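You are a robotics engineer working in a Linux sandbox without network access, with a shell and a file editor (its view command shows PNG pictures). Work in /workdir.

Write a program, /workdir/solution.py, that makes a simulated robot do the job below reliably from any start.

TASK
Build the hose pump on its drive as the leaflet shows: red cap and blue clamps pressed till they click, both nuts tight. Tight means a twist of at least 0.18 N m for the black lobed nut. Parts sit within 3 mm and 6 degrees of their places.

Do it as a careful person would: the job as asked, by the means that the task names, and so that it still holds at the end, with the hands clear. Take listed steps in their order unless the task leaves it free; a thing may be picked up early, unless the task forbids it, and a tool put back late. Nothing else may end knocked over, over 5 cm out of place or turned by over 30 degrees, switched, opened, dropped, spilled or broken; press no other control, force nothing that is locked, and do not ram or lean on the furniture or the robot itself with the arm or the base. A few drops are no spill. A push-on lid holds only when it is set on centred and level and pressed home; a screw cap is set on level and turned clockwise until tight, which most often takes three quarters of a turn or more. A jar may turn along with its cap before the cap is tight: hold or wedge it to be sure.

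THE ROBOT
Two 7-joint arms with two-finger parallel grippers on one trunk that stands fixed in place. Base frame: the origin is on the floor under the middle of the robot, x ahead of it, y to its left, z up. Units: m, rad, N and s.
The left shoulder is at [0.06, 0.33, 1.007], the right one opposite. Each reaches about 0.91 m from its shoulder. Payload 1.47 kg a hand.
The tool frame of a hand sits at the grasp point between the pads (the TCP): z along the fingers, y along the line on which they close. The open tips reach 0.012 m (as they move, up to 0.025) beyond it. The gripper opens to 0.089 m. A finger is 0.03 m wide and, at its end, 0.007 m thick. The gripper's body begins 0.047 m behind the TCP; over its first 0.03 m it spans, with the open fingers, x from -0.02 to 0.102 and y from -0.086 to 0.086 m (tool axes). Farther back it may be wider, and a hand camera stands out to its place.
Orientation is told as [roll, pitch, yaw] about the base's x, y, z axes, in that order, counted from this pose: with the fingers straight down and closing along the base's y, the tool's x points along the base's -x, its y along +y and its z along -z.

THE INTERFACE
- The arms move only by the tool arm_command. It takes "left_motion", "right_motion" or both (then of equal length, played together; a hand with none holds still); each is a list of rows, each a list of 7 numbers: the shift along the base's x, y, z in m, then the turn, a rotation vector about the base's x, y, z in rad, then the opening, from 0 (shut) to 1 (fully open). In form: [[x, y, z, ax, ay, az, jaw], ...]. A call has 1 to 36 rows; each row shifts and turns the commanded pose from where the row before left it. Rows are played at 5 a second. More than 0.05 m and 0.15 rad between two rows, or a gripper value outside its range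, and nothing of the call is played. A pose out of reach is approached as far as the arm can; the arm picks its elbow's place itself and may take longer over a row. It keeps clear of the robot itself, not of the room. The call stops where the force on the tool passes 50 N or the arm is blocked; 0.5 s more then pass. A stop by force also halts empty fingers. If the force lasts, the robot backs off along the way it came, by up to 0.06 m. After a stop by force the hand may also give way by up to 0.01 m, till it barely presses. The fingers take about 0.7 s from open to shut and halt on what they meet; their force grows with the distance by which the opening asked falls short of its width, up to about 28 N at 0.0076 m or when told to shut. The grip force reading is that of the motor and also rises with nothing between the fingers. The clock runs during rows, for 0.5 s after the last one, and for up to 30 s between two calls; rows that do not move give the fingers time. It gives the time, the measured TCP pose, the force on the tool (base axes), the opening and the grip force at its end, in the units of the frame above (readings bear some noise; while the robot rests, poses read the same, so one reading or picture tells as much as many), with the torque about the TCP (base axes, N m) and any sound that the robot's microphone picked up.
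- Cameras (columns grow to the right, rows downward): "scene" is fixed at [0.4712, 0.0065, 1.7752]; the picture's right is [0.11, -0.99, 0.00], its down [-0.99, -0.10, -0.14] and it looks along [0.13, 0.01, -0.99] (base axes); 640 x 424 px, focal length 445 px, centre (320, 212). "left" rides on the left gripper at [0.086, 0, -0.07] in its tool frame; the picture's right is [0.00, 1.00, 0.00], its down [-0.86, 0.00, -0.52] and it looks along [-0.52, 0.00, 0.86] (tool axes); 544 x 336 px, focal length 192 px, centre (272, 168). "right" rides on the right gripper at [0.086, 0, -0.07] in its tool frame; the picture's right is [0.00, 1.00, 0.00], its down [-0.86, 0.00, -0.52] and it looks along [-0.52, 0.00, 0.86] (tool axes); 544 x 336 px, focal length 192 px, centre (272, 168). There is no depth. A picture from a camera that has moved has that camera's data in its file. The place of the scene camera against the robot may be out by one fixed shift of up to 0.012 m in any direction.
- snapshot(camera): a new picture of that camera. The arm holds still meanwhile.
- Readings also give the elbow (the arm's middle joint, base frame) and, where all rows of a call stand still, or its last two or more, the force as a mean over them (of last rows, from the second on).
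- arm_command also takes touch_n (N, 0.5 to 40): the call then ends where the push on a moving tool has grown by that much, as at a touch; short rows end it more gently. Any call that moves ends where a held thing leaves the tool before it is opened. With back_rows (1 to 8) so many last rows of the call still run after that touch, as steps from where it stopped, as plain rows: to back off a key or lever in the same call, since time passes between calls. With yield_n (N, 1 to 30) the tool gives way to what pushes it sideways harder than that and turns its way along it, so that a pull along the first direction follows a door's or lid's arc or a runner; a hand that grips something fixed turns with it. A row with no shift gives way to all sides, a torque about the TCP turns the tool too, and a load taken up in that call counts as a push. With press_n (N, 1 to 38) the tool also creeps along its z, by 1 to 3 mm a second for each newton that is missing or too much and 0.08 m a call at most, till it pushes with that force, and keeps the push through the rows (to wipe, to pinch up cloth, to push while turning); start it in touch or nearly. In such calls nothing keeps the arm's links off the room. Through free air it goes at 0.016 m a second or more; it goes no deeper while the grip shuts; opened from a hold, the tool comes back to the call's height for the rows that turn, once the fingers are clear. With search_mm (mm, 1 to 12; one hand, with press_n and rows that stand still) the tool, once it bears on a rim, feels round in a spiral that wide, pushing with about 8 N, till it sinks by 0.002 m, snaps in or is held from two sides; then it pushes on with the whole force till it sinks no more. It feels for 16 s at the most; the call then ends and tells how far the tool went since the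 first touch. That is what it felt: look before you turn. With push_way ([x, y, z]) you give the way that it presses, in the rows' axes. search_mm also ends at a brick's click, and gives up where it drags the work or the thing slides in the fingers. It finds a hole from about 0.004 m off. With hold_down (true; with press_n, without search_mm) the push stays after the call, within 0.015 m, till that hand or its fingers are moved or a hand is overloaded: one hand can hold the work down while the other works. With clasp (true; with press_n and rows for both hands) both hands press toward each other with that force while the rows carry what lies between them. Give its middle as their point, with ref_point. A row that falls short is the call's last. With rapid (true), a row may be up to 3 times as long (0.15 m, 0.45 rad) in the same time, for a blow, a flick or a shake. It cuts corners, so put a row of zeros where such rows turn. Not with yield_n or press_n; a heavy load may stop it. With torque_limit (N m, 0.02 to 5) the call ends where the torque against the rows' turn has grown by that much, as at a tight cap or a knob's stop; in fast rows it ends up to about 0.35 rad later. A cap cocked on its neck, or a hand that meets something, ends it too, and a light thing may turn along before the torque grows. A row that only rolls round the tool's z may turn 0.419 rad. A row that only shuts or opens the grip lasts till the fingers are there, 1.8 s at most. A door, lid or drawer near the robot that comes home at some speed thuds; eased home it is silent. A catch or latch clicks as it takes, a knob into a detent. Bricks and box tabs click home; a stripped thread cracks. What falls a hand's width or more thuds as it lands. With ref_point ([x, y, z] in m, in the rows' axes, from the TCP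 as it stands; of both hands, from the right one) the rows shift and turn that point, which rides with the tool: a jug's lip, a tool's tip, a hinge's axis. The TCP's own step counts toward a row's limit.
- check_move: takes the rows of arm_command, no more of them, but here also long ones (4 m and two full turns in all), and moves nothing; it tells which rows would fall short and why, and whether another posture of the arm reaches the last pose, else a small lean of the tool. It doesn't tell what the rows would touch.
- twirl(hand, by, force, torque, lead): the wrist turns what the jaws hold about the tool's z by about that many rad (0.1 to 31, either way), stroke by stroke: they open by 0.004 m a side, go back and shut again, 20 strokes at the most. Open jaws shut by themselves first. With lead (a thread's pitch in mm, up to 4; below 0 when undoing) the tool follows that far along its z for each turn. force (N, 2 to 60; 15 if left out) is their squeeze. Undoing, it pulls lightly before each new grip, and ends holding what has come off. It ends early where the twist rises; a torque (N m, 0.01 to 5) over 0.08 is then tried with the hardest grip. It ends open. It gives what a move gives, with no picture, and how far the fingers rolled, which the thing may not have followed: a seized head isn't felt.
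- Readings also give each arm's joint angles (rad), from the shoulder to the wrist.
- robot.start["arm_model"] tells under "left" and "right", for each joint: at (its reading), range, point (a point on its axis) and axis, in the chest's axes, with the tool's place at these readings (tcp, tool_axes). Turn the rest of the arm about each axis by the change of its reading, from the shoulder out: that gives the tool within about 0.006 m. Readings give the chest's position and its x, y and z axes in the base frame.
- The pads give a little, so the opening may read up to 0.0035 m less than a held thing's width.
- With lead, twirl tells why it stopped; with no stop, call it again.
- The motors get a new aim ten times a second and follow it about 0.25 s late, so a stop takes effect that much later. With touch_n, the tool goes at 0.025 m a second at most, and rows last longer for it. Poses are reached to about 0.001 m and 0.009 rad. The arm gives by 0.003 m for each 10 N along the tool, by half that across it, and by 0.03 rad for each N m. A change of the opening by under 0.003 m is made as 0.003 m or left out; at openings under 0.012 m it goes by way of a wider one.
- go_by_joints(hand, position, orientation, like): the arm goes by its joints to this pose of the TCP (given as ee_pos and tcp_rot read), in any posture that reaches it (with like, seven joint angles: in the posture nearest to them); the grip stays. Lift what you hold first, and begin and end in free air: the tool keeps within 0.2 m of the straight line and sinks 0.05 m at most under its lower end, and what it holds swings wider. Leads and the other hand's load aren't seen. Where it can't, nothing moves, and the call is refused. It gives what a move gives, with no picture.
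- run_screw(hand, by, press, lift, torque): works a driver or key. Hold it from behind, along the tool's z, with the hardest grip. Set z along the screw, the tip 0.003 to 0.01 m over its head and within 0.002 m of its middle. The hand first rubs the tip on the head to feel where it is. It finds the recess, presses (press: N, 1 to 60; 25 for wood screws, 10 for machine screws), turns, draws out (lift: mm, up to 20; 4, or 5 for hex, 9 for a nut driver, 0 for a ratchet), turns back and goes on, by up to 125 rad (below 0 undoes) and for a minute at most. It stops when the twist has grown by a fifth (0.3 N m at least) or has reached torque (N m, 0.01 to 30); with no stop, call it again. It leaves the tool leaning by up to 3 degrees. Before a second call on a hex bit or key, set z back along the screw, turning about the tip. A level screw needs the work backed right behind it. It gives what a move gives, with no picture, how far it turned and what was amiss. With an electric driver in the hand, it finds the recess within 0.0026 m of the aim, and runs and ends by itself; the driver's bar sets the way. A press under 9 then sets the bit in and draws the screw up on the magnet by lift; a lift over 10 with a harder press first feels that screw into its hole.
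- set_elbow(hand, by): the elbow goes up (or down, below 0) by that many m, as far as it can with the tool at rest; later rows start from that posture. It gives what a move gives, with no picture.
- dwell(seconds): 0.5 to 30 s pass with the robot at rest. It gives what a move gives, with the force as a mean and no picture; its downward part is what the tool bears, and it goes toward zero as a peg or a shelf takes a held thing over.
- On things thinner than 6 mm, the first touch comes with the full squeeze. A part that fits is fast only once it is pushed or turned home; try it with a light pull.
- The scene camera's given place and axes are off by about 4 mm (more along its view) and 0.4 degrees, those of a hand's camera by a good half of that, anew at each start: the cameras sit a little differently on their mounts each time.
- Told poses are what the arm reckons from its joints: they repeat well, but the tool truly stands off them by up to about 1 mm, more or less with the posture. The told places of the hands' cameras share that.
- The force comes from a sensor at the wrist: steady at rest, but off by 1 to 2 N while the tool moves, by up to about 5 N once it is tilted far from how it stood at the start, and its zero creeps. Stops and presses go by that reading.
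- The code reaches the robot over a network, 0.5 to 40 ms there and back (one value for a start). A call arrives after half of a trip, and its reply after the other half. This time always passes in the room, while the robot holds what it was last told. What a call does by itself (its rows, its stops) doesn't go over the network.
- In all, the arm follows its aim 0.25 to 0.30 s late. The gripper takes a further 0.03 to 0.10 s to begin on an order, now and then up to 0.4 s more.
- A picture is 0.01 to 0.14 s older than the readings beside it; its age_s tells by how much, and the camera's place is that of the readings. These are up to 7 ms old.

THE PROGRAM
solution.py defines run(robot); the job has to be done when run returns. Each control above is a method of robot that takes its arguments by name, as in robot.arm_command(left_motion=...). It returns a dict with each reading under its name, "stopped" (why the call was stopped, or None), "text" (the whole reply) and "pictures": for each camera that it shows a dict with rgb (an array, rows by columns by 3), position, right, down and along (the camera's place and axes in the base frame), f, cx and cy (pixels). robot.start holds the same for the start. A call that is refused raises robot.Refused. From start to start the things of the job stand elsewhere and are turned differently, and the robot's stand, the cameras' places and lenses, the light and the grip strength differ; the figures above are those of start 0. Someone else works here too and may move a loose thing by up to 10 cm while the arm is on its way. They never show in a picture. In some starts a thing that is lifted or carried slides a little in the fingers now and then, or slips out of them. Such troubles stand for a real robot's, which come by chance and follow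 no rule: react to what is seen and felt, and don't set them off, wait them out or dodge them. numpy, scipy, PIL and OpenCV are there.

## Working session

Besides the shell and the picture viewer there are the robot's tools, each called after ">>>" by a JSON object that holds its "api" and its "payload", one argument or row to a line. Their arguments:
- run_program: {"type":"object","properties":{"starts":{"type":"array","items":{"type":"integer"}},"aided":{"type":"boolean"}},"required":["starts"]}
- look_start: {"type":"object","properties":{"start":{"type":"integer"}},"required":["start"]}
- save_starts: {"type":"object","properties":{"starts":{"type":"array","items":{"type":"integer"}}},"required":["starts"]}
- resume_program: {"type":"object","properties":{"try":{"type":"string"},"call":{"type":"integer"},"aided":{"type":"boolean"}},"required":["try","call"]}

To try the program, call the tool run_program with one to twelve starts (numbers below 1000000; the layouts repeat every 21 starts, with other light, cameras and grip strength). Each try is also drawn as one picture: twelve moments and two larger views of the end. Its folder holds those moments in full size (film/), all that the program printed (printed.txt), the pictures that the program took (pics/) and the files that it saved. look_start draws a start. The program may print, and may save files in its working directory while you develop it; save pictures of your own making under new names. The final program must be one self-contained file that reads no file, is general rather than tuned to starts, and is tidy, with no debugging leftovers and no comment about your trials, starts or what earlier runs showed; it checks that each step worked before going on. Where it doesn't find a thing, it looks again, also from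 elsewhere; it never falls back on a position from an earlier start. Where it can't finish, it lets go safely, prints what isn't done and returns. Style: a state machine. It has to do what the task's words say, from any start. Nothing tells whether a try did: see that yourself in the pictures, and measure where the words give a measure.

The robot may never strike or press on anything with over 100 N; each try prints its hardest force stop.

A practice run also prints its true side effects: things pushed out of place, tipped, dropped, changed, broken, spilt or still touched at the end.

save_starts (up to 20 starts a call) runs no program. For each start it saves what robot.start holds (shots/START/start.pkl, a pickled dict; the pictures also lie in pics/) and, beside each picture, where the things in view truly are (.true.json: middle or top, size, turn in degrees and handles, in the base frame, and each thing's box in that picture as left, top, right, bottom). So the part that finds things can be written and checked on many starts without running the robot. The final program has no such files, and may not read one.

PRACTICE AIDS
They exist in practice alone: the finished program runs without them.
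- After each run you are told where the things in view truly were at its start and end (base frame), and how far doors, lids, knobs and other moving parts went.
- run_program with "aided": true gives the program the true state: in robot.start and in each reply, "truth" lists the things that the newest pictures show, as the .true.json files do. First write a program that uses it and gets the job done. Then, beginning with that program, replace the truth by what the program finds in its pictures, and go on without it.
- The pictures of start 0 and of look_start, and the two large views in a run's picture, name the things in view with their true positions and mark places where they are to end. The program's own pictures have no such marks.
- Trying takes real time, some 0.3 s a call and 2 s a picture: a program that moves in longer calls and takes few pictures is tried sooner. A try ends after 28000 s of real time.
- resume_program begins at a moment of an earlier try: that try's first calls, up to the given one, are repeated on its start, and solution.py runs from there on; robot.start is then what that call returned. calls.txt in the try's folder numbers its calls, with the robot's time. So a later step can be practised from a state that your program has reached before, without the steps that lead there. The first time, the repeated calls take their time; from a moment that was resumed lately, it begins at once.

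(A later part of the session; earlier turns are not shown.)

```bash
cd /workdir && cat src/g_plan.py
```

```text
# ---------------------------------------------------------------- the leaflet's steps, and how to grip for them

class Step:
    """One part and its seat, on the drive or on the rotor.

    entry: how far over its seat the part first meets what guides it.
    turns: in how many ways, turned about the upright, it fits there.
    """

    def __init__(self, kind, xy, z, entry, turns, on_rotor=False):
        self.kind, self.entry, self.on_rotor = kind, entry * MM, on_rotor
        self.rises = np.arange(0, self.entry + 4 * MM, 4 * MM)
        lie = Y_UP @ Pose(t=(0, 16.5 * MM, -6 * MM)) if kind is CLAMP else Pose()
        self.seats = [Pose.level(*np.multiply(xy, MM), z * MM, k * FULL / turns) @ lie for k in range(turns)]


STEPS = [Step(ROTOR, (0, 0), DECK + 2, 52.5, 4),
         *(Step(ROLLER, xy, 5, 28, 24, on_rotor=True) for xy in PINS),
         Step(PLATE, (0, 0), 26, 27, 4, on_rotor=True),
         Step(CAP, (0, 0), 103, 9.5, 24),
         *(Step(CLAMP, xy, DECK, 9, 2) for xy in SOCKETS),
         Step(TRACK, (0, 0), DECK, 51.5, 1),
         Step(COVER, (0, 0), DECK + 36, 15.5, 1),
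         *(Step(NUT, xy, DECK + 41, 10.5, 24) for xy in STUDS)]
PUMP = np.vstack([DRIVE.hull] + [(STEPS[0].seats[0] if step.on_rotor else Pose())(step.seats[0](step.kind.hull))
                                 for step in STEPS])
GAP_TO_TAKE, GAP_TO_LEAVE = 16 * MM, 5 * MM
ROOM_TO_TAKE, ROOM_ON_PUMP = 4 * MM, 0.8 * MM
HOVER = 0.05
FRICTION_RADIUS = 0.07
TILTS, STEEP_TILTS = [0, 10, 20, 30, 38, 45], [60, 52]
RINGS = [(0.38, 0.68), (0.68, 0.78), (0.78, 1.2)]


def apart(thing, spots):
    return all(length(thing.middle - spot) > 0.018 for spot in spots)


def room_to_take(thing):
    return ROOM_ON_PUMP if thing.raised or thing.askew else ROOM_TO_TAKE


def gap_to(corners, thing):
    """How far a thing lies from the patch of bench that these points span."""
    patch = cv2.convexHull(np.float32(corners[:, :2]))
    return -cv2.pointPolygonTest(patch, tuple(map(float, thing.middle[:2])), True) - thing.kind.radius


def dragged(drive, point, shift):
    """The drive's pose once this point of it has been pulled along; its friction makes the rest trail behind."""
    for part in [shift / 4] * 4:
        lever = drive.R @ point
        drive = drive.turned(np.cross(lever, part) / (lever @ lever + FRICTION_RADIUS ** 2), drive(point)).shifted(part)
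    return drive


class Grip:
    """A way for one arm to hold a thing.

    facing, tilt: how the tool stands to the thing, as it would with the thing flat on the bench.
    tool, opening, up: the tool's pose for it, how far the fingers are open on the way there, and whence they come.
    held, seen: the thing's pose in the tool's frame, and how that appears to the hand's camera.
    """

    def __init__(self, arm, thing, pinch, facing, tilt):
        self.arm, self.kind, self.pinch, self.width = arm, thing.kind, pinch, pinch.width
        self.facing, self.tilt = facing, tilt
        self.opening = pinch.width + (GAP_TO_LEAVE if thing.raised else GAP_TO_TAKE)
        level = thing.righted()
        corner = math.copysign(15 * MM, -tilt)
        ahead = corner * max(0.0, 1 - abs(tilt) / (45 * DEG))
        if tilt > 50 * DEG and not level.upright:
            ahead = 2 * MM if level.up[2] < -0.9 or level.on_its_back else -4 * MM
        centre = level.pose(pinch.centre)
        height = level.floor + level.kind.tips + pinch.lift
        if not level.upright:
            height = max(level.floor + 1.5 * MM, centre[2] - 15 * MM)
        tips = tool_pose(at_height((centre + ahead * heading(facing))[:2], height), facing, tilt)
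        self.held = self.seen = Pose(t=(corner, 0, tip_reach(pinch.width))) @ tips.inverse() @ level.pose
        self.tool = self.tool_at(thing.pose)
        self.up = -self.tool.R[:, 2] if thing.askew else UP

    def renewed(self, thing):
        """The same grip on the thing as it is now known to lie."""
        across = bearing(thing.righted().pose.R @ self.pinch.axis)
        return Grip(self.arm, thing, self.pinch, self.facing + wrap(across + QUARTER - self.facing, HALF), self.tilt)

    def resembles(self, other):
        return (other.arm is self.arm and length(self.tool.t - other.tool.t) < 0.03
                and length(self.tool.turn_to(other.tool)) < 12 * DEG)

    def shut_on(self, thing, tool):
        """Notes where the thing lies in the hand once the fingers have pushed it to their middle."""
        held = tool.inverse() @ thing.pose
        centre, across = held(self.pinch.centre), held.R @ self.pinch.axis
        if self.pinch.flat:
            held = held.turned(np.cross(across, Y) * np.sign(across[1]), centre)
        self.held = held.shifted(-Y * centre[1])

    def backed_off(self, distance):
        return self.tool.shifted(self.up * distance)

    def in_hand(self, tool):
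        return Thing(self.kind, tool @ self.held)

    def tool_at(self, pose):
        """The tool's pose when the held thing has this pose."""
        return pose @ self.held.inverse()


class Plan:
    """To take a thing with a grip and bring it to a pose: on the bench, or as the seat of a step."""

    def __init__(self, thing, grip, goal, seat=None):
        self.thing, self.grip, self.goal, self.seat = thing, grip, goal, seat


class Bench:
    """What is known to stand where, and what the arms can do about it."""

    def __init__(self, left, right):
        self.left, self.arms = left, (left, right)
        self.front = self.leaflet = self.drive = None
        self.loose, self.built, self.doubted, self.failed_grips = [], {}, [], []
        self.upset, self.last_seen = set(), {}

    @contextmanager
    def attempt(self, grip):
        """Counts the grip as failed, unless what is done with it runs to its end."""
        self.failed_grips.append(grip)
        yield
        self.failed_grips.pop()

    def on_drive(self, step, pose):
        """A pose of a step's part, which is kept relative to what carries it, in the drive's frame."""
        return self.built[STEPS[0]] @ pose if step.on_rotor else pose

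    def riders(self):
        return [(step.kind, self.on_drive(step, pose)) for step, pose in self.built.items()]

    def assembly(self):
        return [self.drive] + [Thing(kind, self.drive.pose @ pose) for kind, pose in self.riders()]

    def things(self, without=None):
        things = [self.leaflet, *(self.assembly() if self.drive else ()), *self.loose]
        return [thing for thing in things if thing is not None and thing is not without]

    def solids(self, without=None):
        return [thing.solid for thing in self.things(without)]

    def points(self, without=None):
        return np.vstack([np.zeros((0, 3))] + [thing.hull for thing in self.things(without)])

    def seat(self, step, index=0):
        return self.drive.pose @ self.on_drive(step, step.seats[index])

    def square_rotor(self):
        """The rotor's pose on the drive in the middle of its play on the shaft."""
        return min(STEPS[0].seats, key=lambda seat: length(seat.turn_to(self.built[STEPS[0]])))

    def missing(self, *kinds):
        return sum(kind.count for kind in kinds) - sum(thing.kind in kinds for thing in self.things())

    def inland(self, points):
        """How far points lie behind the bench's front edge."""
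        return self.front.inverse()(points)[..., 0]

    def find_setting(self, view):
        self.front, self.leaflet = find_front(view) or self.front, find_leaflet(view) or self.leaflet

    def follow_drive(self, view, distance):
        """Whether the view shows the drive, where it was or up to some distance from there."""
        low, high = WORK_LOW, WORK_HIGH
        if self.drive:
            pose, support = fit([view], *self.drive.solid, slack(10, 10, 1, 0, 0, 4), self.solids(without=self.drive),
                                (10, 6, 4, 3, 2, 1.5, 1))
            if support > 0.4:
                self.drive.pose = Pose.level(*pose.t[:2], BENCH_Z, pose.yaw)
                return True
            low, high = np.maximum(low, pose.t[:2] - distance), np.minimum(high, pose.t[:2] + distance)
        found = find_things(view, DRIVE, low, high, [self.leaflet] if self.leaflet else [],
                            [(kind.prisms, pose) for kind, pose in self.riders()])
        if found:
            self.drive = self.drive or found[0]
            self.drive.pose = found[0].pose
        return bool(found)

    def observe(self, view, low, high, doubted=()):
        """Brings up to date what lies loose between two corners of the bench."""
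        free = slack(6, 6, 0, 0, 0, 10)
        for thing in list(self.loose):
            others, xy = self.solids(without=thing), thing.middle[:2]
            if (low < xy).all() and (xy < high).all() and not thing.askew and view.colour(thing, others)[1] > 0.8:
                seen = Thing(thing.kind, *fit([view], *thing.solid, free, others, (5, 3, 2, 1.5, 1, 1)))
                if merit([view], seen, others) > SEEN:
                    thing.pose = seen.pose
                elif view.colour(thing, others)[0] < 0.5 or thing.kind is PLATE:
                    self.forget(thing)
        for kind in filter(self.missing, PARTS):
            self.take_in(find_things(view, kind, low, high, self.things(), upset=kind in self.upset), doubted)
        for kind, base in product(PARTS, self.loose):
            if kind in self.upset and self.missing(kind) and base.kind.large and not kind.large:
                self.take_in(find_on(view, kind, base, self.things()), doubted)

    def take_in(self, found, doubted):
        """Adds things to the list, as long as some of their kind are missing."""
        for thing in found:
            on_bench = not self.front or self.inland(thing.middle) > 0.01
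            if self.missing(thing.kind) and on_bench and apart(thing, doubted):
                self.loose.append(thing)

    def search_pump(self, views, kind):
        """Looks for a small part that has fallen onto the pump: into a seat for its kind, or anywhere over the deck."""
        steps = [step for step in STEPS[:None if self.built else 1] if step.kind is kind and step not in self.built]
        guesses = [guess for step in steps for rise in step.rises
                   for guess in guesses_at(kind, self.seat(step).shifted(UP * rise))]
        deck, others = self.drive.hull[:, :2], self.solids()
        for view, floor in product(views, BENCH_Z + np.arange(DECK, 115, 8) * MM):
            found = find_things(view, kind, deck.min(0), deck.max(0), self.things(), upset=True, floor=floor, least=0.2)
            guesses += [thing.pose for thing in found]
        free = slack(4, 4, 4, 0, 0, 8)
        things = [Thing(kind, *fit(views, kind.prisms, guess, free, others, (10, 7, *WIDE))) for guess in guesses]
        taken = self.doubted + [thing.middle for thing in self.things() if thing.kind is kind]
        merits = [(merit(views, thing, others), thing) for thing in things
                  if hidden(thing.middle[None], thing.middle - UP, [self.drive.solid]) and apart(thing, taken)]
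        self.loose += best_first(pair for pair in merits if pair[0] > SEEN_ON_PUMP)[:1]

    def search_askew(self, views, kind):
        """Looks for a large part round the place where it was last known to be."""
        others = self.solids()
        thing = find_askew(views, kind, self.last_seen[kind], others)
        if merit(views, thing, others) > SEEN_ON_PUMP and evidence(views, thing, others) > 0:
            self.loose.append(thing if thing.askew else Thing(kind, kind.resting(thing.pose.R, thing.middle[:2])))

    def may_have_fallen(self, kind):
        """From now on, things of this kind are looked for wherever and however they can come to rest."""
        self.upset.add(kind)

    def forget(self, thing):
        """Takes a thing off the list; if it did not rest as such things come, the search allows for that."""
        self.loose.remove(thing)
        self.last_seen[thing.kind] = thing.middle[:2]
        if thing.pose.lean > 0.5:
            self.may_have_fallen(thing.kind)

    def doubt(self, kind):
        """Forgets the loose things of a kind, so that they are looked for anew and from elsewhere."""
        self.may_have_fallen(kind)
        for thing in [thing for thing in self.loose if thing.kind is kind]:
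            self.forget(thing)
            self.doubted.append(thing.middle)

    def check_pose(self, views, thing):
        """Sees just where a thing is, which way up it lies if it may have fallen over, and then how it is turned."""
        kind, others = thing.kind, self.solids(without=thing)

        def settle(guesses, spreads):
            kept = best_fit(views, kind, [thing.pose], lambda _: others)
            tries = [kept] + [best_fit(views, kind, [guess], lambda _: others, spreads) for guess in guesses]
            thing.pose = max(tries, key=lambda tried: evidence(views, tried, others) + (tried is kept)).pose

        shifted = [thing.pose.shifted(6 * MM * heading(k * QUARTER)) for k in range(4)]
        fallen = lies_at(kind, thing.middle[:2], thing.floor) if kind in self.upset else []
        settle(shifted + fallen, (10, 7, 5, 3, 2, 1.5, 1))
        settle(guesses_at(kind, thing.pose), (2, 1.5, 1))

    def ease(self, arm, tool, opening, points, need, rise=HOVER):
        """How comfortable a pose is for an arm, in mm of room less penalties; None if it will not do."""
        if not (arm.reaches(tool) and arm.reaches(tool.shifted(UP * rise)) and arm.spare_height(tool, opening) > 0):
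            return None
        room = arm.room(tool, opening, points)
        if room < need:
            return None
        span, _, roll, _, _ = arm.posture(tool)
        return min(room, 15 * MM) / MM - 0.4 * roll ** 2 - max(0, span - 0.62) / (4 * MM)

    def rated_grips(self, thing, arms, tilts, points, need):
        """The grips with which the thing can be taken where it lies, each with how comfortable it is."""
        covered = thing.on_its_back or (thing is self.drive and self.built)
        R, pinches = thing.righted().pose.R, thing.kind.spare if covered else thing.kind.pinches
        pinches = [pinch for pinch in pinches if abs(R[2] @ pinch.axis) < 0.12]
        for tilt, arm, pinch, side in product(tilts, arms, pinches, (-1, 1)):
            grip = Grip(arm, thing, pinch, bearing(R @ pinch.axis) + side * QUARTER, tilt * DEG)
            failures, lean = sum(map(grip.resembles, self.failed_grips)), (HALF - grip.tool.lean) / DEG
            if failures < 2 and lean < 62 and arm.reaches(grip.backed_off(HOVER)):
                ease = self.ease(arm, grip.tool, grip.opening, points, need)
                if ease is not None and arm.room(grip.tool, grip.opening, thing.hull) > 1 * MM:
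                    yield ease - 0.06 * (abs(tilt) + lean) - 20 * failures, grip

    def grips(self, thing, arms, tilts, points=None):
        """The grips with which the thing can be taken among the others, the most comfortable first."""
        points = self.points(without=thing) if points is None else points
        tilts = [0] if thing.floor > BENCH_Z + 0.02 and not thing.askew else tilts
        return best_first(self.rated_grips(thing, arms, tilts, points, room_to_take(thing)))

    def hemmed_in(self, thing, drive, need):
        """Whether the pump, once it is built at this pose, would keep both hands from the thing."""
        return not any(self.rated_grips(thing, self.arms, TILTS, drive(PUMP), need))

    def building(self, thing, step):
        """A plan that takes the thing straight to its seat, if the left arm can do that."""
        points = self.points(without=thing)
        for grip in self.grips(thing, [self.left], [0]) if thing.upright else ():
            options = []
            for index in range(len(step.seats)):
                tool = grip.tool_at(self.seat(step, index))
                ease = self.ease(self.left, tool, grip.width + GAP_TO_LEAVE, points, ROOM_ON_PUMP, step.entry + 0.01)
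                if ease is not None:
                    options.append((ease, index))
            if options:
                index = max(options)[1]
                return Plan(thing, grip, self.seat(step, index), index)
        return None

    def spots(self, thing, arm, reach, ring, taken):
        """Places for the thing within this arm's reach and a ring round the left shoulder, the roomiest first."""
        xy = Chart((0.3, -0.35), (0.85, 0.6), 0.01).xy.reshape(-1, 2)
        far, radius = length(xy - self.left.shoulder[:2]), thing.kind.radius
        room, inland = taken.query(xy)[0], self.inland(at_height(xy, 0.0))
        usable = ((np.minimum(room, inland) > 0.65 * radius + 0.015) & (far > ring[0]) & (far < ring[1])
                  & (length(xy - arm.shoulder[:2]) < reach))
        worth = np.minimum(room - radius, 1.5 * (inland - radius)).clip(max=0.07) - 0.06 * length(xy - thing.middle[:2])
        for _ in range(8):
            if not usable.any():
                return
            best = xy[usable][worth[usable].argmax()]
            usable &= length(xy - best) > 0.04
            yield best

    def placings(self, thing, grip, ring, stand_up=False, keep_free=()):
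        """Plans that set the thing down with this grip, as it lay or nearer to upright.

        A large part that lies on its back is swung round till it stands on its rim and tips over by itself.
        """
        points, arm = self.points(without=thing), grip.arm
        swing = stand_up * (min(thing.lean - 45 * DEG, 110 * DEG) if thing.on_its_back else min(thing.lean, QUARTER))
        tilt = grip.tilt - swing
        if stand_up and grip.in_hand(tool_pose(grip.tool.t, 0, tilt)).lean > thing.lean - swing + 20 * DEG:
            return
        taken = cKDTree(np.vstack([points, *self.doubted, *keep_free])[:, :2])
        for xy in self.spots(thing, arm, 0.7 + 0.2 * max(tilt, 0), ring, taken):
            options = []
            for facing in np.arange(0, FULL, 30 * DEG):
                goal = thing.kind.resting(tool_pose(grip.tool.t, facing, tilt).R @ grip.held.R, xy)
                goal = goal.shifted(UP * max(0, 0.5 * MM - arm.spare_height(grip.tool_at(goal), grip.width)))
                ease = self.ease(arm, grip.tool_at(goal), grip.width + GAP_TO_TAKE, points, 8 * MM)
                hull = goal(thing.kind.hull)
                gap = min(taken.query(hull[:, :2])[0].min(), self.inland(hull).min())
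                if ease is not None and gap > 0.014:
                    options.append((ease, Plan(thing, grip, goal)))
            yield from best_first(options)

    def moves(self, thing, stand_up=False, keep_free=()):
        """Plans that take the thing to another place on the bench."""
        tried, tilts = Counter(), STEEP_TILTS if stand_up else TILTS + STEEP_TILTS
        for ring, grip in product(RINGS, self.grips(thing, self.arms, tilts)):
            tried[ring, grip.arm, grip.tilt] += 1
            if tried[ring, grip.arm, grip.tilt] < 4:
                yield from self.placings(thing, grip, ring, stand_up, keep_free)

    def route(self, thing, step, depth):
        """The first of so many moves, after which the thing can be built in, or is no longer upside down."""
        if depth == 0:
            return self.building(thing, step)
        stand_up = depth == 1 and not thing.upright
        for plan in islice(self.moves(thing, stand_up), 60):
            pose, thing.pose = thing.pose, thing.kind.resting(plan.goal.R, plan.goal(thing.kind.middle)[:2])
            follows = (stand_up and not thing.upright) or self.route(thing, step, depth - 1)
            thing.pose = pose
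            if follows:
                return plan
        return None

    def plan_for(self, step):
        """What to do next for this step."""
        if not self.within_reach(self.drive.pose, 0.69):
            return self.sliding()
        astray = [thing for thing in self.loose if thing.raised or thing.askew]
        astray += [thing for thing in self.loose if not self.built and self.hemmed_in(thing, self.drive.pose, 6 * MM)]
        things = sorted((thing for thing in self.loose if thing.kind is step.kind),
                        key=lambda thing: (not thing.upright, length(thing.middle - self.left.shoulder)))
        return first(chain((first(self.moves(thing, thing.on_its_back)) or self.freeing(thing) for thing in astray),
                           (self.route(thing, step, depth) for depth in range(3) for thing in things),
                           map(self.freeing, things)))

    def freeing(self, thing):
        """A plan that moves what keeps the hands from a thing: a part beside it, or the drive."""
        fixed = np.vstack([other.hull for other in self.things() if other not in self.loose])
        for grip in self.grips(thing, self.arms, TILTS, fixed)[:10]:
            in_way = [other for other in self.loose if other is not thing
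                      and grip.arm.room(grip.tool, grip.opening, other.hull) < ROOM_TO_TAKE]
            plan = self.clearing(in_way, [np.linspace(grip.tool.t, grip.tool(-0.15 * UP), 6)])
            if plan:
                return plan
        if not thing.raised and self.hemmed_in(thing, self.drive.pose, 6 * MM):
            return self.sliding(away_from=thing)
        return None

    def clearing(self, things, keep_free):
        """A plan that moves one of these things away, if all of them can be moved."""
        plans = [first(self.moves(thing, keep_free=keep_free)) for thing in things]
        return plans[0] if plans and all(plans) else None

    def within_reach(self, drive, limit):
        """Whether the left arm, fingers down, gets over the studs, the sockets and the track's legs."""
        spots = drive(at_height(np.array(STUDS + SOCKETS + [(49, -30), (-49, -30)]) * MM, 0.0))
        return length((spots - self.left.shoulder)[:, :2]).max() < limit

    def sliding(self, away_from=None):
        """A plan that slides the drive within reach and off a thing with the least ado, or first clears its way."""
        drive, corners, options = self.drive.pose, at_height(DRIVE.prisms[0].loops[0], 0.0), []
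        gaps = {thing: gap_to(drive(corners), thing) for thing in self.loose}
        grips = self.grips(self.drive, [self.left], [0] if self.built else TILTS)
        best_at_each = {tuple(grip.pinch.centre): grip for grip in reversed(grips)}.values()
        reach, margin = (0.685, 0.0) if self.built else (0.675, 0.015)
        for grip, xy in product(best_at_each, Chart((-0.24, -0.16), (0.05, 0.17), 0.01).xy.reshape(-1, 2)):
            way = [dragged(drive, grip.pinch.centre, at_height(xy * share, 0.0)) for share in (0, 0.33, 0.67, 1)]
            if not self.within_reach(way[-1], reach) or self.inland(way[-1](corners)).min() < margin:
                continue
            lane = np.vstack([pose(corners) for pose in way])
            in_way = [thing for thing, gap in gaps.items() if gap_to(lane, thing) < min(gap - 1 * MM, 0.015)]
            if away_from not in in_way:
                options.append((-length(xy) - 0.04 * len(in_way), (grip, way, in_way)))
        options = ((grip, way, in_way) for grip, way, in_way in best_first(options)
                   if not (away_from and self.hemmed_in(away_from, way[-1], 8 * MM)))
        return first(self.clearing(in_way, [pose(DRIVE.hull) for pose in way[1:]]) if in_way
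                     else Plan(self.drive, grip, way[-1]) for grip, way, in_way in islice(options, 40))
```

```bash
cd /workdir && cat tmp/c5.py && cat tmp/pl.py && cat tmp/mc.py && cat tmp/near2.py && cat tmp/nr.sh && time python tmp/c5.py
```

```text
exec(open('/workdir/tmp/pl.py').read())
B=bench_of(274%21)
B.drive.pose=Pose.level(.6265,.097,BENCH_Z,-175*DEG)
for t in B.loose: print(t.kind.name,show(t.pose))
ro=[t for t in B.loose if t.kind is ROLLER]
B.loose=[t for t in B.loose if t.kind not in (ROLLER,ROTOR)]
for s in STEPS[:4]: B.built[s]=s.seats[0]
n=Thing(ROLLER,Pose.level(.865,.039,BENCH_Z)); B.loose.append(n)
print('leaflet',show(B.leaflet.pose),'gap',length(B.leaflet.hull-n.middle).min())
print('plan',B.plan_for(STEPS[4]))
print('hemmed',B.hemmed_in(n,B.drive.pose,6*MM))
for name,pts in [('all',B.points(without=n)),('no pump',np.vstack([t.hull for t in [B.leaflet]+B.loose[:-1]])),('leaflet',B.leaflet.hull),('none',np.zeros((0,3)))]:
    print(name,[(g.arm.name[0],round(g.tilt/DEG),round(g.arm.twist(g.tool)/DEG)) for g in B.grips(n,B.arms,TILTS+STEEP_TILTS,pts)][:30])
exec(open('/workdir/tmp/rec.py').read())
def bench_of(s):
    st,v,T=shot(s)
    class R: start=st
    B=Bench(Arm(R,'left'),Arm(R,'right'))
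    a,b,c,d=pickle.load(open(f'/workdir/shots/{s}/leaf.pkl','rb'))
    B.leaflet=Thing(LEAFLET,Pose(a,b)); B.front=Pose(c,d); B.drive=[t for t in T if t.kind is DRIVE][0]; B.loose=[t for t in T if t.kind is not DRIVE]
    return B
def simulate(B):
    t0=time.time(); out=[]; worst=0
    for step in STEPS:
        o=step.kind.name
        for it in range(24):
            t1=time.time(); p=B.plan_for(step); worst=max(worst,time.time()-t1)
            if p is None:
                o+=':FAIL'; B.built[step]=step.seats[0]; break
            if p.seat is not None:
                B.loose.remove(p.thing); B.built[step]=step.seats[p.seat]; break
            if p.thing is B.drive:
                sh=p.goal.t-B.drive.pose.t; sh=unit(sh)*min(length(sh)+.012,STROKE)*.7
                o+=f':drag{(sh[:2]*1000).round().astype(int)}t{p.grip.tilt/DEG:.0f}'; B.drive.pose=B.drive.pose.shifted(sh); continue
            o+=f':{"" if p.thing.kind is step.kind else p.thing.kind.name+"-"}{p.grip.arm.name[0].upper()}{p.grip.tilt/DEG:.0f}'; p.thing.pose=p.goal
        else: o+=':LOOP'; B.built[step]=step.seats[0]
        if ':' in o: out.append(o)
    return f"{round(time.time()-t0)} {round(worst,1)} "+' '.join(out)
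def draw(B,out,extra=()):
    im=np.full((620,1100,3),255,np.uint8)
    f=lambda p:np.stack([(0.7-p[:,1])*1000,(1.0-p[:,0])*1000],1).astype(int)
    for t in B.things():
        for q in f(t.hull): cv2.circle(im,tuple(q),1,(0,0,0),-1)
        cv2.putText(im,t.kind.name,tuple(f(t.middle[None])[0]),0,0.4,(200,0,0),1)
    for a in B.arms: cv2.circle(im,tuple(f(a.shoulder[None])[0]),690,(0,150,0),1)
    e=f(B.front(np.array([[0,-1,0],[0,1,0.]]))); cv2.line(im,tuple(e[0]),tuple(e[1]),(0,0,255),1)
    return im
exec(open('/workdir/tmp/pl.py').read())
def jitter(B,rng):
    for t in B.loose+[B.drive]: t.pose=t.pose.shifted(np.r_[rng.normal(0,.003,2),0]).turned(UP*rng.normal(0,1.5*DEG))
    B.front=B.front.shifted(X*rng.normal(0,.005))
def scatter(B,rng):
    B.drive.pose=B.drive.pose.shifted(np.r_[rng.uniform(0,.02),rng.normal(0,.03),0]).turned(UP*rng.uniform(0,FULL))
    placed=[B.drive,B.leaflet]
    for t in sorted(B.loose,key=lambda t:-t.kind.radius):
        tree=cKDTree(np.vstack([p.hull for p in placed])[:,:2])
        for _ in range(5000):
            xy=rng.uniform((.4,-.36),(.92,.52))
            if min(length(xy-a.shoulder[:2]) for a in B.arms)>.84: continue
            t.pose=t.kind.resting(turn(UP*rng.uniform(0,FULL)),xy)
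            if B.front.inverse()(t.hull)[:,0].min()>.02 and tree.query(t.hull[:,:2])[0].min()>GAP and tree.query(xy)[0]>t.kind.radius*.7+GAP: break
        placed.append(t)
GAP=.025
def make(mode,k):
    rng=np.random.default_rng(k); B=bench_of(k%20); (jitter if mode=='j' else scatter)(B,rng); return B
if __name__=='__main__':
    mode=sys.argv[1]; bad=0; ks=range(int(sys.argv[2]),int(sys.argv[3]))
    for k in ks:
        r=simulate(make(mode,k))
        if 'FAIL' in r or 'LOOP' in r: bad+=1; print(mode,k,k%20,r[:260],flush=True)
    print(mode,'bad',bad,'of',len(ks))
import os
exec(open('/workdir/tmp/near.py').read().split("if __name__")[0])
class Pk(pickle.Pickler):
    def persistent_id(s,o):
        if isinstance(o,Kind): return ('kind',o.name)
        if isinstance(o,Step): return ('step',STEPS.index(o))
        if isinstance(o,Arm): return None
        if isinstance(o,type) and o.__name__=='R': return ('robot',)
def solve(B,i,n):
    last=max(j for j,s in enumerate(STEPS) if s.kind is n.kind); trail=[]
    for step in STEPS[i:last+1]:
        for it in range(20):
            p=B.plan_for(step)
            if p is None: return False,trail
            if p.seat is not None: B.loose.remove(p.thing); B.built[step]=step.seats[p.seat]; break
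            if p.thing is B.drive: c=p.grip.pinch.centre; sh=p.goal(c)-B.drive.pose(c); B.drive.pose=dragged(B.drive.pose,c,unit(sh)*min(length(sh)+.012,STROKE)*.75); trail.append(f'D{length(sh)*1000:.0f}'); continue
            trail.append(f"{p.thing.kind.name[:3]}{'!' if getattr(p.thing,'cramped',0) else ''}{p.grip.arm.name[0]}{p.grip.tilt/DEG:.0f}")
            B.loose[B.loose.index(p.thing)]=Thing(p.thing.kind,p.thing.kind.resting(p.goal.R,p.goal(p.thing.kind.middle)[:2]))
        else: return False,trail
    return True,trail
if __name__=='__main__':
    bad=tot=0
    for k in range(int(sys.argv[1]),int(sys.argv[2])):
        f=f'/workdir/tmp/near/{k}.pkl'
        if not os.path.exists(f):
            c=case(k,0.03)
            if not c: continue
            for a in c[0].arms: a.robot=None
            Pk(open(f,'wb')).dump(c)
        B,i,n,g=loads(open(f,'rb').read())
        for t in B.things(): t.cramped=False
        where=np.round(B.drive.pose.inverse()(n.middle)*1000); far=length((n.middle-B.left.shoulder)[:2]); lean=n.lean; t0=time.time()
        ok,trail=solve(B,i,n); tot+=1; bad+=not ok
        if not ok or len(sys.argv)>3: print(k,ok,n.kind.name,f'gap {g*1000:.0f} lean {lean/DEG:.0f} far {far*1000:.0f}',where,f'{time.time()-t0:.0f}s',*trail,flush=True)
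    print('bad',bad,'of',tot)
cd /workdir; (for a in 0 60; do timeout 3000 python tmp/near2.py $a $((a+60)) $1 > tmp/nr_$a.txt 2>&1 & done; wait); cat tmp/nr_0.txt tmp/nr_60.txt
track (768.7 298.9 740.0 y-89.0)
rotor (670.0 261.0 740.0 y-1.0)
roller (669.0 -55.0 740.0 y-55.0)
roller (581.0 -311.0 740.0 y-151.0)
roller (775.0 -199.0 740.0 y-82.0)
roller (775.0 68.0 740.0 y-148.0)
plate (759.0 451.0 740.0 y-142.0)
cover (845.2 -76.7 740.0 y-166.0)
clamp (741.0 -315.0 740.0 y-53.0)
nut (574.0 -238.0 740.0 y-21.0)
clamp (726.0 -178.0 740.0 y-34.0)
nut (668.0 -154.0 740.0 y169.0)
cap (737.0 -252.0 740.0 y132.0)
leaflet (999.4 123.2 740.0 y-2.3) gap 0.13552100326238006
plan None
hemmed True
all []
no pump [('l', 52, -25), ('l', 45, 20), ('l', 60, 35)]
leaflet [('l', 52, -25), ('l', 45, 20), ('l', 60, 35)]
none [('l', 52, -25), ('l', 45, 20), ('l', 60, 35)]
real	0m12.183s
user	0m11.217s
sys	0m0.176s
```

```bash
cd /workdir && cat src/h_job.py
```

```text
# ---------------------------------------------------------------- the job, as a state machine

HAND_MOUNT_FREE = slack(3, 3, 3, 0.4, 0.4, 0.4)
SCENE_MOUNT_FREE = slack(12, 12, 3, 0.1, 0.1, 0.3)
LOOKOUTS = [("left", -30), ("left", 0), ("right", 20), ("right", -5)]
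MAX_TRIES = 30
STROKE = 0.05
SEATED, NUT_STARTED = 2.5 * MM, 8 * MM
SLIDES = [(0, 0), (4, 0), (9, 0), (-4, 0), (0, 9), (0, -9)]
NUT_TURN = 38.0


class Job:
    """Each state is a method that returns the next state."""

    def __init__(self, robot):
        self.robot = robot
        self.left, self.right = Arm(robot, "left"), Arm(robot, "right")
        self.bench = Bench(self.left, self.right)
        self.scene, self.scene_mount = None, Pose()
        self.plan, self.surveyed, self.unfound, self.tries = None, False, 0, 0

    def run(self, state):
        while state:
            try:
                state = state()
            except (Setback, self.robot.Refused) as setback:
                print(f"Setback: {setback}.")
                self.tries += 1
                state = self.recover if self.tries < MAX_TRIES else self.give_up

    @property
    def step(self):
        return next((step for step in STEPS if step not in self.bench.built), None)

    @property
    def seat(self):
        return self.bench.seat(self.step, self.plan.seat)

    def take_turn(self, arm):
        """Parks the other arm, and this one too if its shoulder has wound itself toward the joints' limits."""
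        (self.right if arm is self.left else self.left).park()
        if abs(arm.joints[2]) > 2:
            arm.park()
        return arm

    # measuring

    def look_round(self, arm, hover, opening, quarters):
        """Pictures from a pose, with the hand rolled by quarter turns and last unrolled."""
        points = self.bench.points()

        def free(pose, angle):
            return (abs(arm.twist(pose) - angle) < MAX_TWIST and arm.spare_height(spun(pose, angle), opening) > 0
                    and all(arm.room(spun(pose, angle * k / 4), opening, points) > 6 * MM for k in range(1, 5)))

        for rise in np.arange(0, 0.1, 0.02):
            pose = arm.pulled_in(hover.shifted(UP * rise))
            angles = sorted((angle for angle in (-QUARTER, QUARTER, -HALF, HALF) if free(pose, angle)),
                            key=lambda angle: (abs(angle), abs(arm.twist(pose) - angle)))[:quarters]
            if angles:
                break
        angles = sorted(angles, key=abs)[::-1] + [0.0]
        arm.opening = opening
        if arm.load:
            arm.carry(spun(pose, angles[0]), points)
        elif pose.lean > 3.1:
            arm.travel(spun(pose, angles[0]))
        else:
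            arm.travel(pose)
            arm.spin(angles[0])
        views = [arm.look()]
        for before, angle in zip(angles, angles[1:]):
            arm.spin(angle - before)
            views.append(arm.look())
        return views

    def look_down(self, arm, xy, height, quarters, twist=0.0):
        spot = at_height(xy, height)
        pose = tool_pose(spot, bearing(spot - arm.shoulder) + twist)
        return self.look_round(self.take_turn(arm), pose, JAW, quarters)

    def refine(self, arm, views, thing):
        """Fits a thing to several views. The first time, that also shows how the camera sits on this hand."""
        mount_free = FIXED if arm.calibrated or thing.askew or len(views) < 3 else HAND_MOUNT_FREE
        free = ANY_SLANT if thing.askew else slack(4, 4, 2 if mount_free is FIXED else 0.3, 0, 0, 4)
        spreads = (2, 1.5, 1, 1, 1) if arm.calibrated else (8, 6, 4, 3, 2, 1.5, 1, 1, 1)
        others = self.bench.solids(without=thing)
        pose, thing.score = fit(views, *thing.solid, free, others, spreads, mount_free=mount_free)
        thing.pose = pose if thing.askew else pose.shifted(UP * (thing.pose.t[2] - pose.t[2]))
        if mount_free is not FIXED and thing.score > SEEN:
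            arm.mount, arm.calibrated = views[0].mount, True
        return thing.score > 0.3

    def locate_drive(self, views):
        """Measures the drive, and the rotor on it, from the left hand."""
        bench = self.bench
        if not (any(bench.follow_drive(view, 0.25) for view in views[::-1])
                and self.refine(self.left, views, bench.drive)):
            raise Setback("the drive is not where it was")
        if self.step and self.step.on_rotor:
            square = bench.square_rotor()
            guesses = [bench.drive.pose @ square.turned(UP * play * DEG) for play in (-5, 0, 5)]
            rotor, _ = best_of(views, ROTOR.prisms + ROLLERS_ON_ROTOR[:len(bench.built) - 1], guesses,
                               slack(0.5, 0.5, 1.5, 0, 0, 5), [bench.drive.solid])
            rotor = bench.drive.pose.inverse() @ rotor
            bench.built[STEPS[0]] = Pose.level(*rotor.t[:2], square.t[2], rotor.yaw)

    def note_hold(self):
        """Sees how the part looks in the fingers while it still rests on the bench."""
        grip, arm = self.plan.grip, self.plan.grip.arm
        grip.seen, _ = fit([arm.own_view(arm.look())], grip.kind.prisms, grip.held, slack(1.5, 1, 1.5, 0.5, 1, 4))
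        if grip.kind.large:
            up = arm.pose.R[2]
            grip.held = grip.seen.shifted(up * (up @ (grip.held.t - grip.seen.t)))

    def check_hold(self, view):
        """Sees whether the part has slid in the fingers. Only a large part shows well enough for finer changes."""
        grip, arm = self.plan.grip, self.plan.grip.arm
        views, prisms = [arm.own_view(view)], grip.kind.prisms
        guesses = [grip.seen.shifted(-arm.pose.R[2] * down * MM).turned(Y * pitch * DEG, np.zeros(3))
                   for down, pitch in SLIDES]
        slid, slid_support = best_of(views, prisms, guesses, slack(0.7, 0.5, 3, 0.5, 4, 3))
        kept, support = fit(views, prisms, grip.seen, slack(0.7, 0.7, 0.7, 0.5, 1, 2))
        has_slid = slid_support > max(support + 0.15, SEEN)
        if has_slid or grip.kind.large:
            seen = slid if has_slid else kept
            grip.held, grip.seen = seen @ grip.seen.inverse() @ grip.held, seen

    def height(self):
        """How far the held part is over its seat."""
        return self.left.pose.t[2] - self.plan.grip.tool_at(self.seat).t[2]

    def seen_seated(self):
        """Whether a picture from between the open fingers shows the part in its seat."""
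        kind, seat, views, others = self.step.kind, self.seat, [self.left.look()], self.bench.solids()
        aside = at_height((self.plan.grip.in_hand(self.left.pose).pose.t - seat.t)[:2], 0.0)
        guesses = [seat.shifted(shift + UP * rise).turned(UP * yaw * DEG)
                   for shift, rise, yaw in product((0, aside), self.step.rises, (0, 20, 40) if kind is NUT else [0])]
        free = slack(0.7, 0.7, 3, 0.5, 0.5, 4)
        part = max((Thing(kind, *fit(views, kind.prisms, guess, free, others, WIDE)) for guess in guesses),
                   key=lambda thing: merit(views, thing, others))
        return part.score > 0.22 and part.pose.t[2] - seat.t[2] < 4 * MM

    # states: finding things

    def survey(self):
        """Clears the scene camera's view and looks for what the parts stand among."""
        bench = self.bench
        self.left.park()
        self.right.park()
        picture = self.robot.snapshot(camera="scene")["pictures"]["scene"]
        axes = Rotation.from_matrix(np.array([picture["right"], picture["down"], picture["along"]]).T).as_matrix()
        self.scene = View(picture, Pose(axes, picture["position"]), self.scene_mount)
        bench.find_setting(self.scene)
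        if bench.follow_drive(self.scene, 1.0):
            return self.measure_drive
        self.scene = None
        return self.search

    def measure_drive(self):
        """Looks at the drive from over it, and for small parts that may have fallen onto it."""
        bench, arm = self.bench, self.left
        lost = [kind for kind in PARTS if kind in bench.upset and bench.missing(kind) and not kind.large]
        views = self.look_down(arm, bench.drive.pose.t[:2], TRAVEL_Z + 0.03, 1 if arm.calibrated and not lost else 3)
        self.locate_drive(views)
        for kind in lost:
            bench.search_pump(views, kind)
        return self.retrace if self.scene else self.choose

    def retrace(self):
        """Looks for a missing large part where it was last seen, each time from a little elsewhere."""
        for kind, xy in self.bench.last_seen.items():
            if kind in PARTS and kind.large and self.bench.missing(kind):
                arm = self.left if xy[1] > -0.08 else self.right
                views = self.look_down(arm, xy + 0.02 * heading(self.tries)[:2], TRAVEL_Z + 0.03, 3, QUARTER / 2)
                self.bench.search_askew(views, kind)
        return self.take_stock

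    def take_stock(self):
        """Corrects the scene camera's place by the measured drive, and finds the parts in its picture."""
        bench, view, self.scene = self.bench, self.scene, None
        _, support = fit([view], *bench.drive.solid, FIXED, bench.solids(without=bench.drive),
                         (12, 9, 6, 4, 3, 2, 1.5, 1), mount_free=SCENE_MOUNT_FREE)
        if support > SEEN:
            self.scene_mount = view.mount
        view.mount = self.scene_mount
        bench.find_setting(view)
        bench.observe(view, WORK_LOW, WORK_HIGH, bench.doubted)
        return self.search

    def search(self):
        """Looks for whatever is missing with the hands' cameras, from several places."""
        bench = self.bench
        for name, azimuth in LOOKOUTS:
            if bench.drive and not bench.missing(*PARTS):
                break
            arm = getattr(self, name)
            xy = (arm.shoulder + 0.6 * heading(azimuth * DEG))[:2]
            for view in self.look_down(arm, xy, 0.96, 3):
                if bench.drive is None:
                    bench.follow_drive(view, 1.0)
                bench.observe(view, xy - 0.3, xy + 0.3)
        self.surveyed, self.unfound = True, bench.missing(*PARTS)
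        if self.unfound:
            bench.doubted.clear()
        return self.choose

    # states: deciding

    def choose(self):
        bench = self.bench
        self.tries += 1
        if self.tries > MAX_TRIES:
            return self.give_up
        if self.step is None:
            return self.finish
        if self.tries > MAX_TRIES // 4:
            bench.may_have_fallen(self.step.kind)
        if bench.drive is None or bench.front is None:
            raise Setback("the drive or the bench's edge is not to be seen")
        if not self.left.calibrated:
            return self.measure_drive
        if not self.surveyed or bench.missing(*PARTS) > self.unfound:
            return self.survey
        self.plan = bench.plan_for(self.step)
        if self.plan is None:
            self.tries += MAX_TRIES // 5
            bench.doubt(self.step.kind)
            raise Setback(f"no way is found to fetch the {self.step.kind.name}")
        return self.approach

    # states: taking and leaving

    def approach(self):
        """Looks at the thing from over it, and checks that the planned grip still fits."""
        plan, bench = self.plan, self.bench
        thing, grip, arm = plan.thing, plan.grip, self.take_turn(plan.grip.arm)
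        opening, expected = grip.opening, Thing(thing.kind, thing.pose)
        with bench.attempt(grip):
            views = self.look_round(arm, grip.backed_off(HOVER), opening, 1 if arm.calibrated else 2)
        if thing is bench.drive:
            self.locate_drive(views)
        else:
            nearby = expected.middle[:2] - 0.14, expected.middle[:2] + 0.14
            bench.observe(views[-1], *nearby)
            if thing in bench.loose:
                if not thing.askew:
                    bench.check_pose(views, thing)
                if not self.refine(arm, views, thing):
                    bench.forget(thing)
                    bench.observe(views[-1], *nearby)
            if thing not in bench.loose:
                bench.doubted.append(expected.middle)
                return self.choose
            thing.spin_toward(expected.pose)
        if length(thing.middle - expected.middle) > 0.015 or thing.up @ expected.up < 0.9:
            return self.choose
        plan.grip = grip = grip.renewed(thing)
        points = bench.points(without=thing)
        room = min(arm.room(grip.backed_off(rise), opening, points) for rise in np.arange(0, HOVER, 5 * MM))
        if room < room_to_take(thing) / 2 or not arm.reaches(grip.tool, strain=1):
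            bench.failed_grips.append(grip)
            return self.choose
        return self.grasp

    def grasp(self):
        thing, grip, arm = self.plan.thing, self.plan.grip, self.plan.grip.arm
        with self.bench.attempt(grip):
            arm.move(arm.pulled_in(grip.backed_off(HOVER)), grip.backed_off(HOVER - 0.01), step=0.02)
            arm.raise_elbow()
            if arm.lower([(grip.up @ (arm.pose.t - grip.tool.t), 4 * MM)], touch=6, up=grip.up):
                raise Setback(f"the fingers met something at the {thing.kind.name}")
            arm.set_jaws(0)
            if abs(arm.width - grip.width) > 3 * MM:
                arm.release(GAP_TO_TAKE)
                raise Setback(f"the fingers missed the {thing.kind.name}")
        grip.shut_on(thing, arm.pose)
        if thing is self.bench.drive:
            return self.drag
        arm.load = grip
        self.bench.loose.remove(thing)
        self.note_hold()
        return self.set_down if self.plan.seat is None else self.align

    def drag(self):
        """Slides the drive by its shaft or a stud, no farther in one stroke than that stays between the pads."""
        arm, drive, point = self.left, self.bench.drive, self.plan.grip.pinch.centre
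        shift = at_height((self.plan.goal(point) - drive.pose(point))[:2], 0.0)
        stroke = unit(shift) * min(length(shift) + 0.012, STROKE)
        try:
            arm.move(arm.pose.shifted(stroke), step=5 * MM)
        finally:
            arm.release(GAP_TO_TAKE)
        drive.pose = dragged(drive.pose, point, 0.7 * stroke)
        arm.move(arm.pose.shifted(UP * 0.06), step=0.02)
        return self.measure_drive

    def set_down(self):
        bench, plan = self.bench, self.plan
        thing, grip, arm, goal = plan.thing, plan.grip, plan.grip.arm, plan.goal
        arm.carry(grip.tool_at(goal).shifted(UP * CARRY_HEIGHT), bench.points())
        self.check_hold(arm.look())
        arm.move(grip.tool_at(goal).shifted(UP * CARRY_HEIGHT), step=0.01)
        arm.lower([(arm.pose.t[2] - grip.tool_at(goal).t[2] - 8 * MM, 4 * MM), (12 * MM, 1 * MM)], touch=3)
        if arm.pose.t[2] - grip.tool_at(goal).t[2] > 9 * MM:
            bench.doubted.append(goal.t)
            raise Setback(f"something lies where the {thing.kind.name} was to go")
        thing.pose = thing.kind.resting(goal.R, grip.in_hand(arm.pose).middle[:2])
        bench.loose.append(thing)
        if thing.askew:
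            bench.forget(thing)
        arm.release(GAP_TO_TAKE)
        arm.move(arm.pose.shifted(UP * HOVER), step=0.02)
        return self.choose

    # states: building

    def align(self):
        """Brings the part over its seat, measuring both on the way down."""
        bench, arm, grip, step = self.bench, self.left, self.plan.grip, self.step
        top = max(thing.hull[:, 2].max() for thing in bench.assembly())
        rise = top + 8 * MM - Thing(step.kind, self.seat).floor
        views = self.look_round(arm, grip.tool_at(self.seat).shifted(UP * rise), 0, 1)
        self.locate_drive(views)
        self.check_hold(views[-1])
        if not arm.reaches(grip.tool_at(self.seat), strain=1):
            raise Setback(f"the seat of the {step.kind.name} is out of reach")
        arm.move(grip.tool_at(self.seat).shifted(UP * self.height()), step=0.015)
        if arm.lower([(self.height() - step.entry - 6 * MM, 4 * MM)], touch=6):
            raise Setback(f"something is in the way to the seat of the {step.kind.name}")
        for _ in range(2):
            arm.move(grip.tool_at(self.seat).shifted(UP * (step.entry + 5 * MM)), step=0.015)
            views.append(arm.look())
            self.locate_drive(views)
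            self.check_hold(views[-1])
        arm.move(grip.tool_at(self.seat).shifted(UP * (step.entry + 4 * MM)))
        return self.insert

    def insert(self):
        """Lowers the part till it touches; where that is too early, feels round for the way in."""
        arm, step = self.left, self.step
        arm.clicked = False
        legs = [(self.height() - step.entry + 4 * MM, 1 * MM), (step.entry - 7 * MM, 3 * MM), (6 * MM, 1 * MM)]
        arm.lower(legs, touch=5)
        if self.height() > (NUT_STARTED if step.kind is NUT else SEATED):
            arm.feel_in()
        if step.kind is NUT:
            return self.start_nut
        if self.height() > SEATED:
            arm.lower([(self.height() + 2 * MM, 2 * MM)], touch=8)
        if self.height() > 2 * SEATED:
            return self.withdraw
        if step.kind is PLATE:
            self.bench.built[STEPS[0]] = self.bench.square_rotor()
            arm.spin(wrap(arm.pose.yaw - self.plan.grip.tool_at(self.seat).yaw))
        arm.release(GAP_TO_LEAVE)
        if step.kind in (CAP, CLAMP):
            return self.press
        if self.seen_seated():
            return self.leave
        arm.take_again(self.plan.grip)
        return self.withdraw

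    def withdraw(self):
        """Lifts a part that did not go in; it is set down and taken anew."""
        self.left.move(self.left.pose.shifted(UP * (self.step.entry + 0.015 - self.height())), step=GENTLE)
        raise Setback(f"the {self.step.kind.name} did not go into its seat")

    def press(self):
        """Makes a part click home. With no click it is taken again, and withdrawn unless it holds."""
        arm, grip = self.left, self.plan.grip
        left_at = arm.pose
        if arm.clicked or arm.press_home(Thing(self.step.kind, self.seat), grip.tool_at(self.seat).R):
            return self.leave
        clear = arm.pose.shifted(UP * 0.015)
        arm.move(clear, Pose(left_at.R, at_height(left_at.t[:2], clear.t[2])), step=GENTLE)
        arm.set_jaws(grip.width + GAP_TO_LEAVE)
        arm.lower([(arm.pose.t[2] - left_at.t[2], 3 * MM)], touch=6)
        arm.take_again(grip)
        if not arm.held_fast():
            return self.withdraw
        arm.release(GAP_TO_LEAVE)
        return self.leave

    def start_nut(self):
        """Turns the nut onto the thread. The fingers stay shut till a light pull shows that it has caught."""
        arm = self.left
        for _ in range(3):
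            arm.spin(0.6)
            if arm.held_fast():
                return self.tighten
            arm.spin(-0.6)
            arm.lower([(self.height() - 4 * MM, 1 * MM)], touch=5)
            arm.feel_in()
        return self.withdraw

    def tighten(self):
        """Runs the nut down its stud till the twist rises; asks for less twist if the pads slip on it."""
        arm, rolled, torque = self.left, 0.0, 0.26
        arm.load = None
        for _ in range(7):
            turned, stopped = arm.twirl(max(NUT_TURN + 6 - rolled, 5), torque)
            rolled += turned
            if arm.width < self.plan.grip.width / 2:
                raise Setback("the nut is no longer between the fingers")
            if stopped:
                if "torque asked" in stopped and (abs(rolled - NUT_TURN) < 4 or self.seen_seated()):
                    return self.leave
                break
            if rolled > NUT_TURN + 5:
                torque = max(torque - 0.03, 0.2)
        return self.unscrew

    def unscrew(self):
        """Takes off a nut that did not come tight on the cover."""
        arm, grip = self.left, self.plan.grip
        for _ in range(4):
            arm.twirl(-31, 0.4)
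            if arm.width < grip.width + 3 * MM:
                arm.take_again(grip)
                return self.withdraw
        return self.give_up

    def leave(self):
        bench, arm, step = self.bench, self.left, self.step
        bench.built[step] = step.seats[self.plan.seat]
        bench.failed_grips.clear()
        self.tries = 0
        arm.move(arm.pose.shifted(UP * 0.06), step=GENTLE)
        return self.press_again if arm.popped and step.kind in (CAP, CLAMP, TRACK) else self.choose

    def press_again(self):
        """Something was heard to come unclipped: presses the clipped parts again, and sees that they are there."""
        bench, arm = self.bench, self.left
        arm.clicked = arm.popped = False
        for step in [step for step in bench.built if step.kind in (CAP, CLAMP)]:
            part = Thing(step.kind, bench.drive.pose @ bench.built[step])
            clicked = arm.press_home(part, arm.pose.R)
            arm.move(arm.overhead(arm.pose).shifted(UP * 0.01), step=GENTLE)
            if clicked:
                break
            colour, share = arm.look().colour(part)
            if share > 0.2 and colour < 0.3:
                del bench.built[step]
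                bench.may_have_fallen(step.kind)
        return self.choose

    # states: troubles and the end

    def recover(self):
        """Gets the hands clear, sets down what they hold, and looks at everything again."""
        self.surveyed = False
        if self.plan:
            grip = self.plan.grip
            self.bench.may_have_fallen(grip.kind)
            self.bench.last_seen[grip.kind] = grip.in_hand(grip.arm.pose).middle[:2]
        for arm in (self.left, self.right):
            if not arm.parked:
                arm.move(arm.overhead(arm.pose), step=0.02)
            if arm.load:
                self.plan = first(first(self.bench.placings(self.plan.thing, arm.load, ring)) for ring in RINGS)
                if self.plan is None:
                    raise Setback("there is no room to set the part down")
                return self.set_down
        self.plan = None
        return self.survey

    def give_up(self):
        with suppress(Setback, self.robot.Refused):
            if self.recover() == self.set_down:
                self.set_down()
        with suppress(Setback, self.robot.Refused):
            self.finish()
        print("Not done:", ", ".join(step.kind.name for step in STEPS if step not in self.bench.built))

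    def finish(self):
        self.left.park()
        self.right.park()


def run(robot):
    job = Job(robot)
    job.run(job.survey)
```

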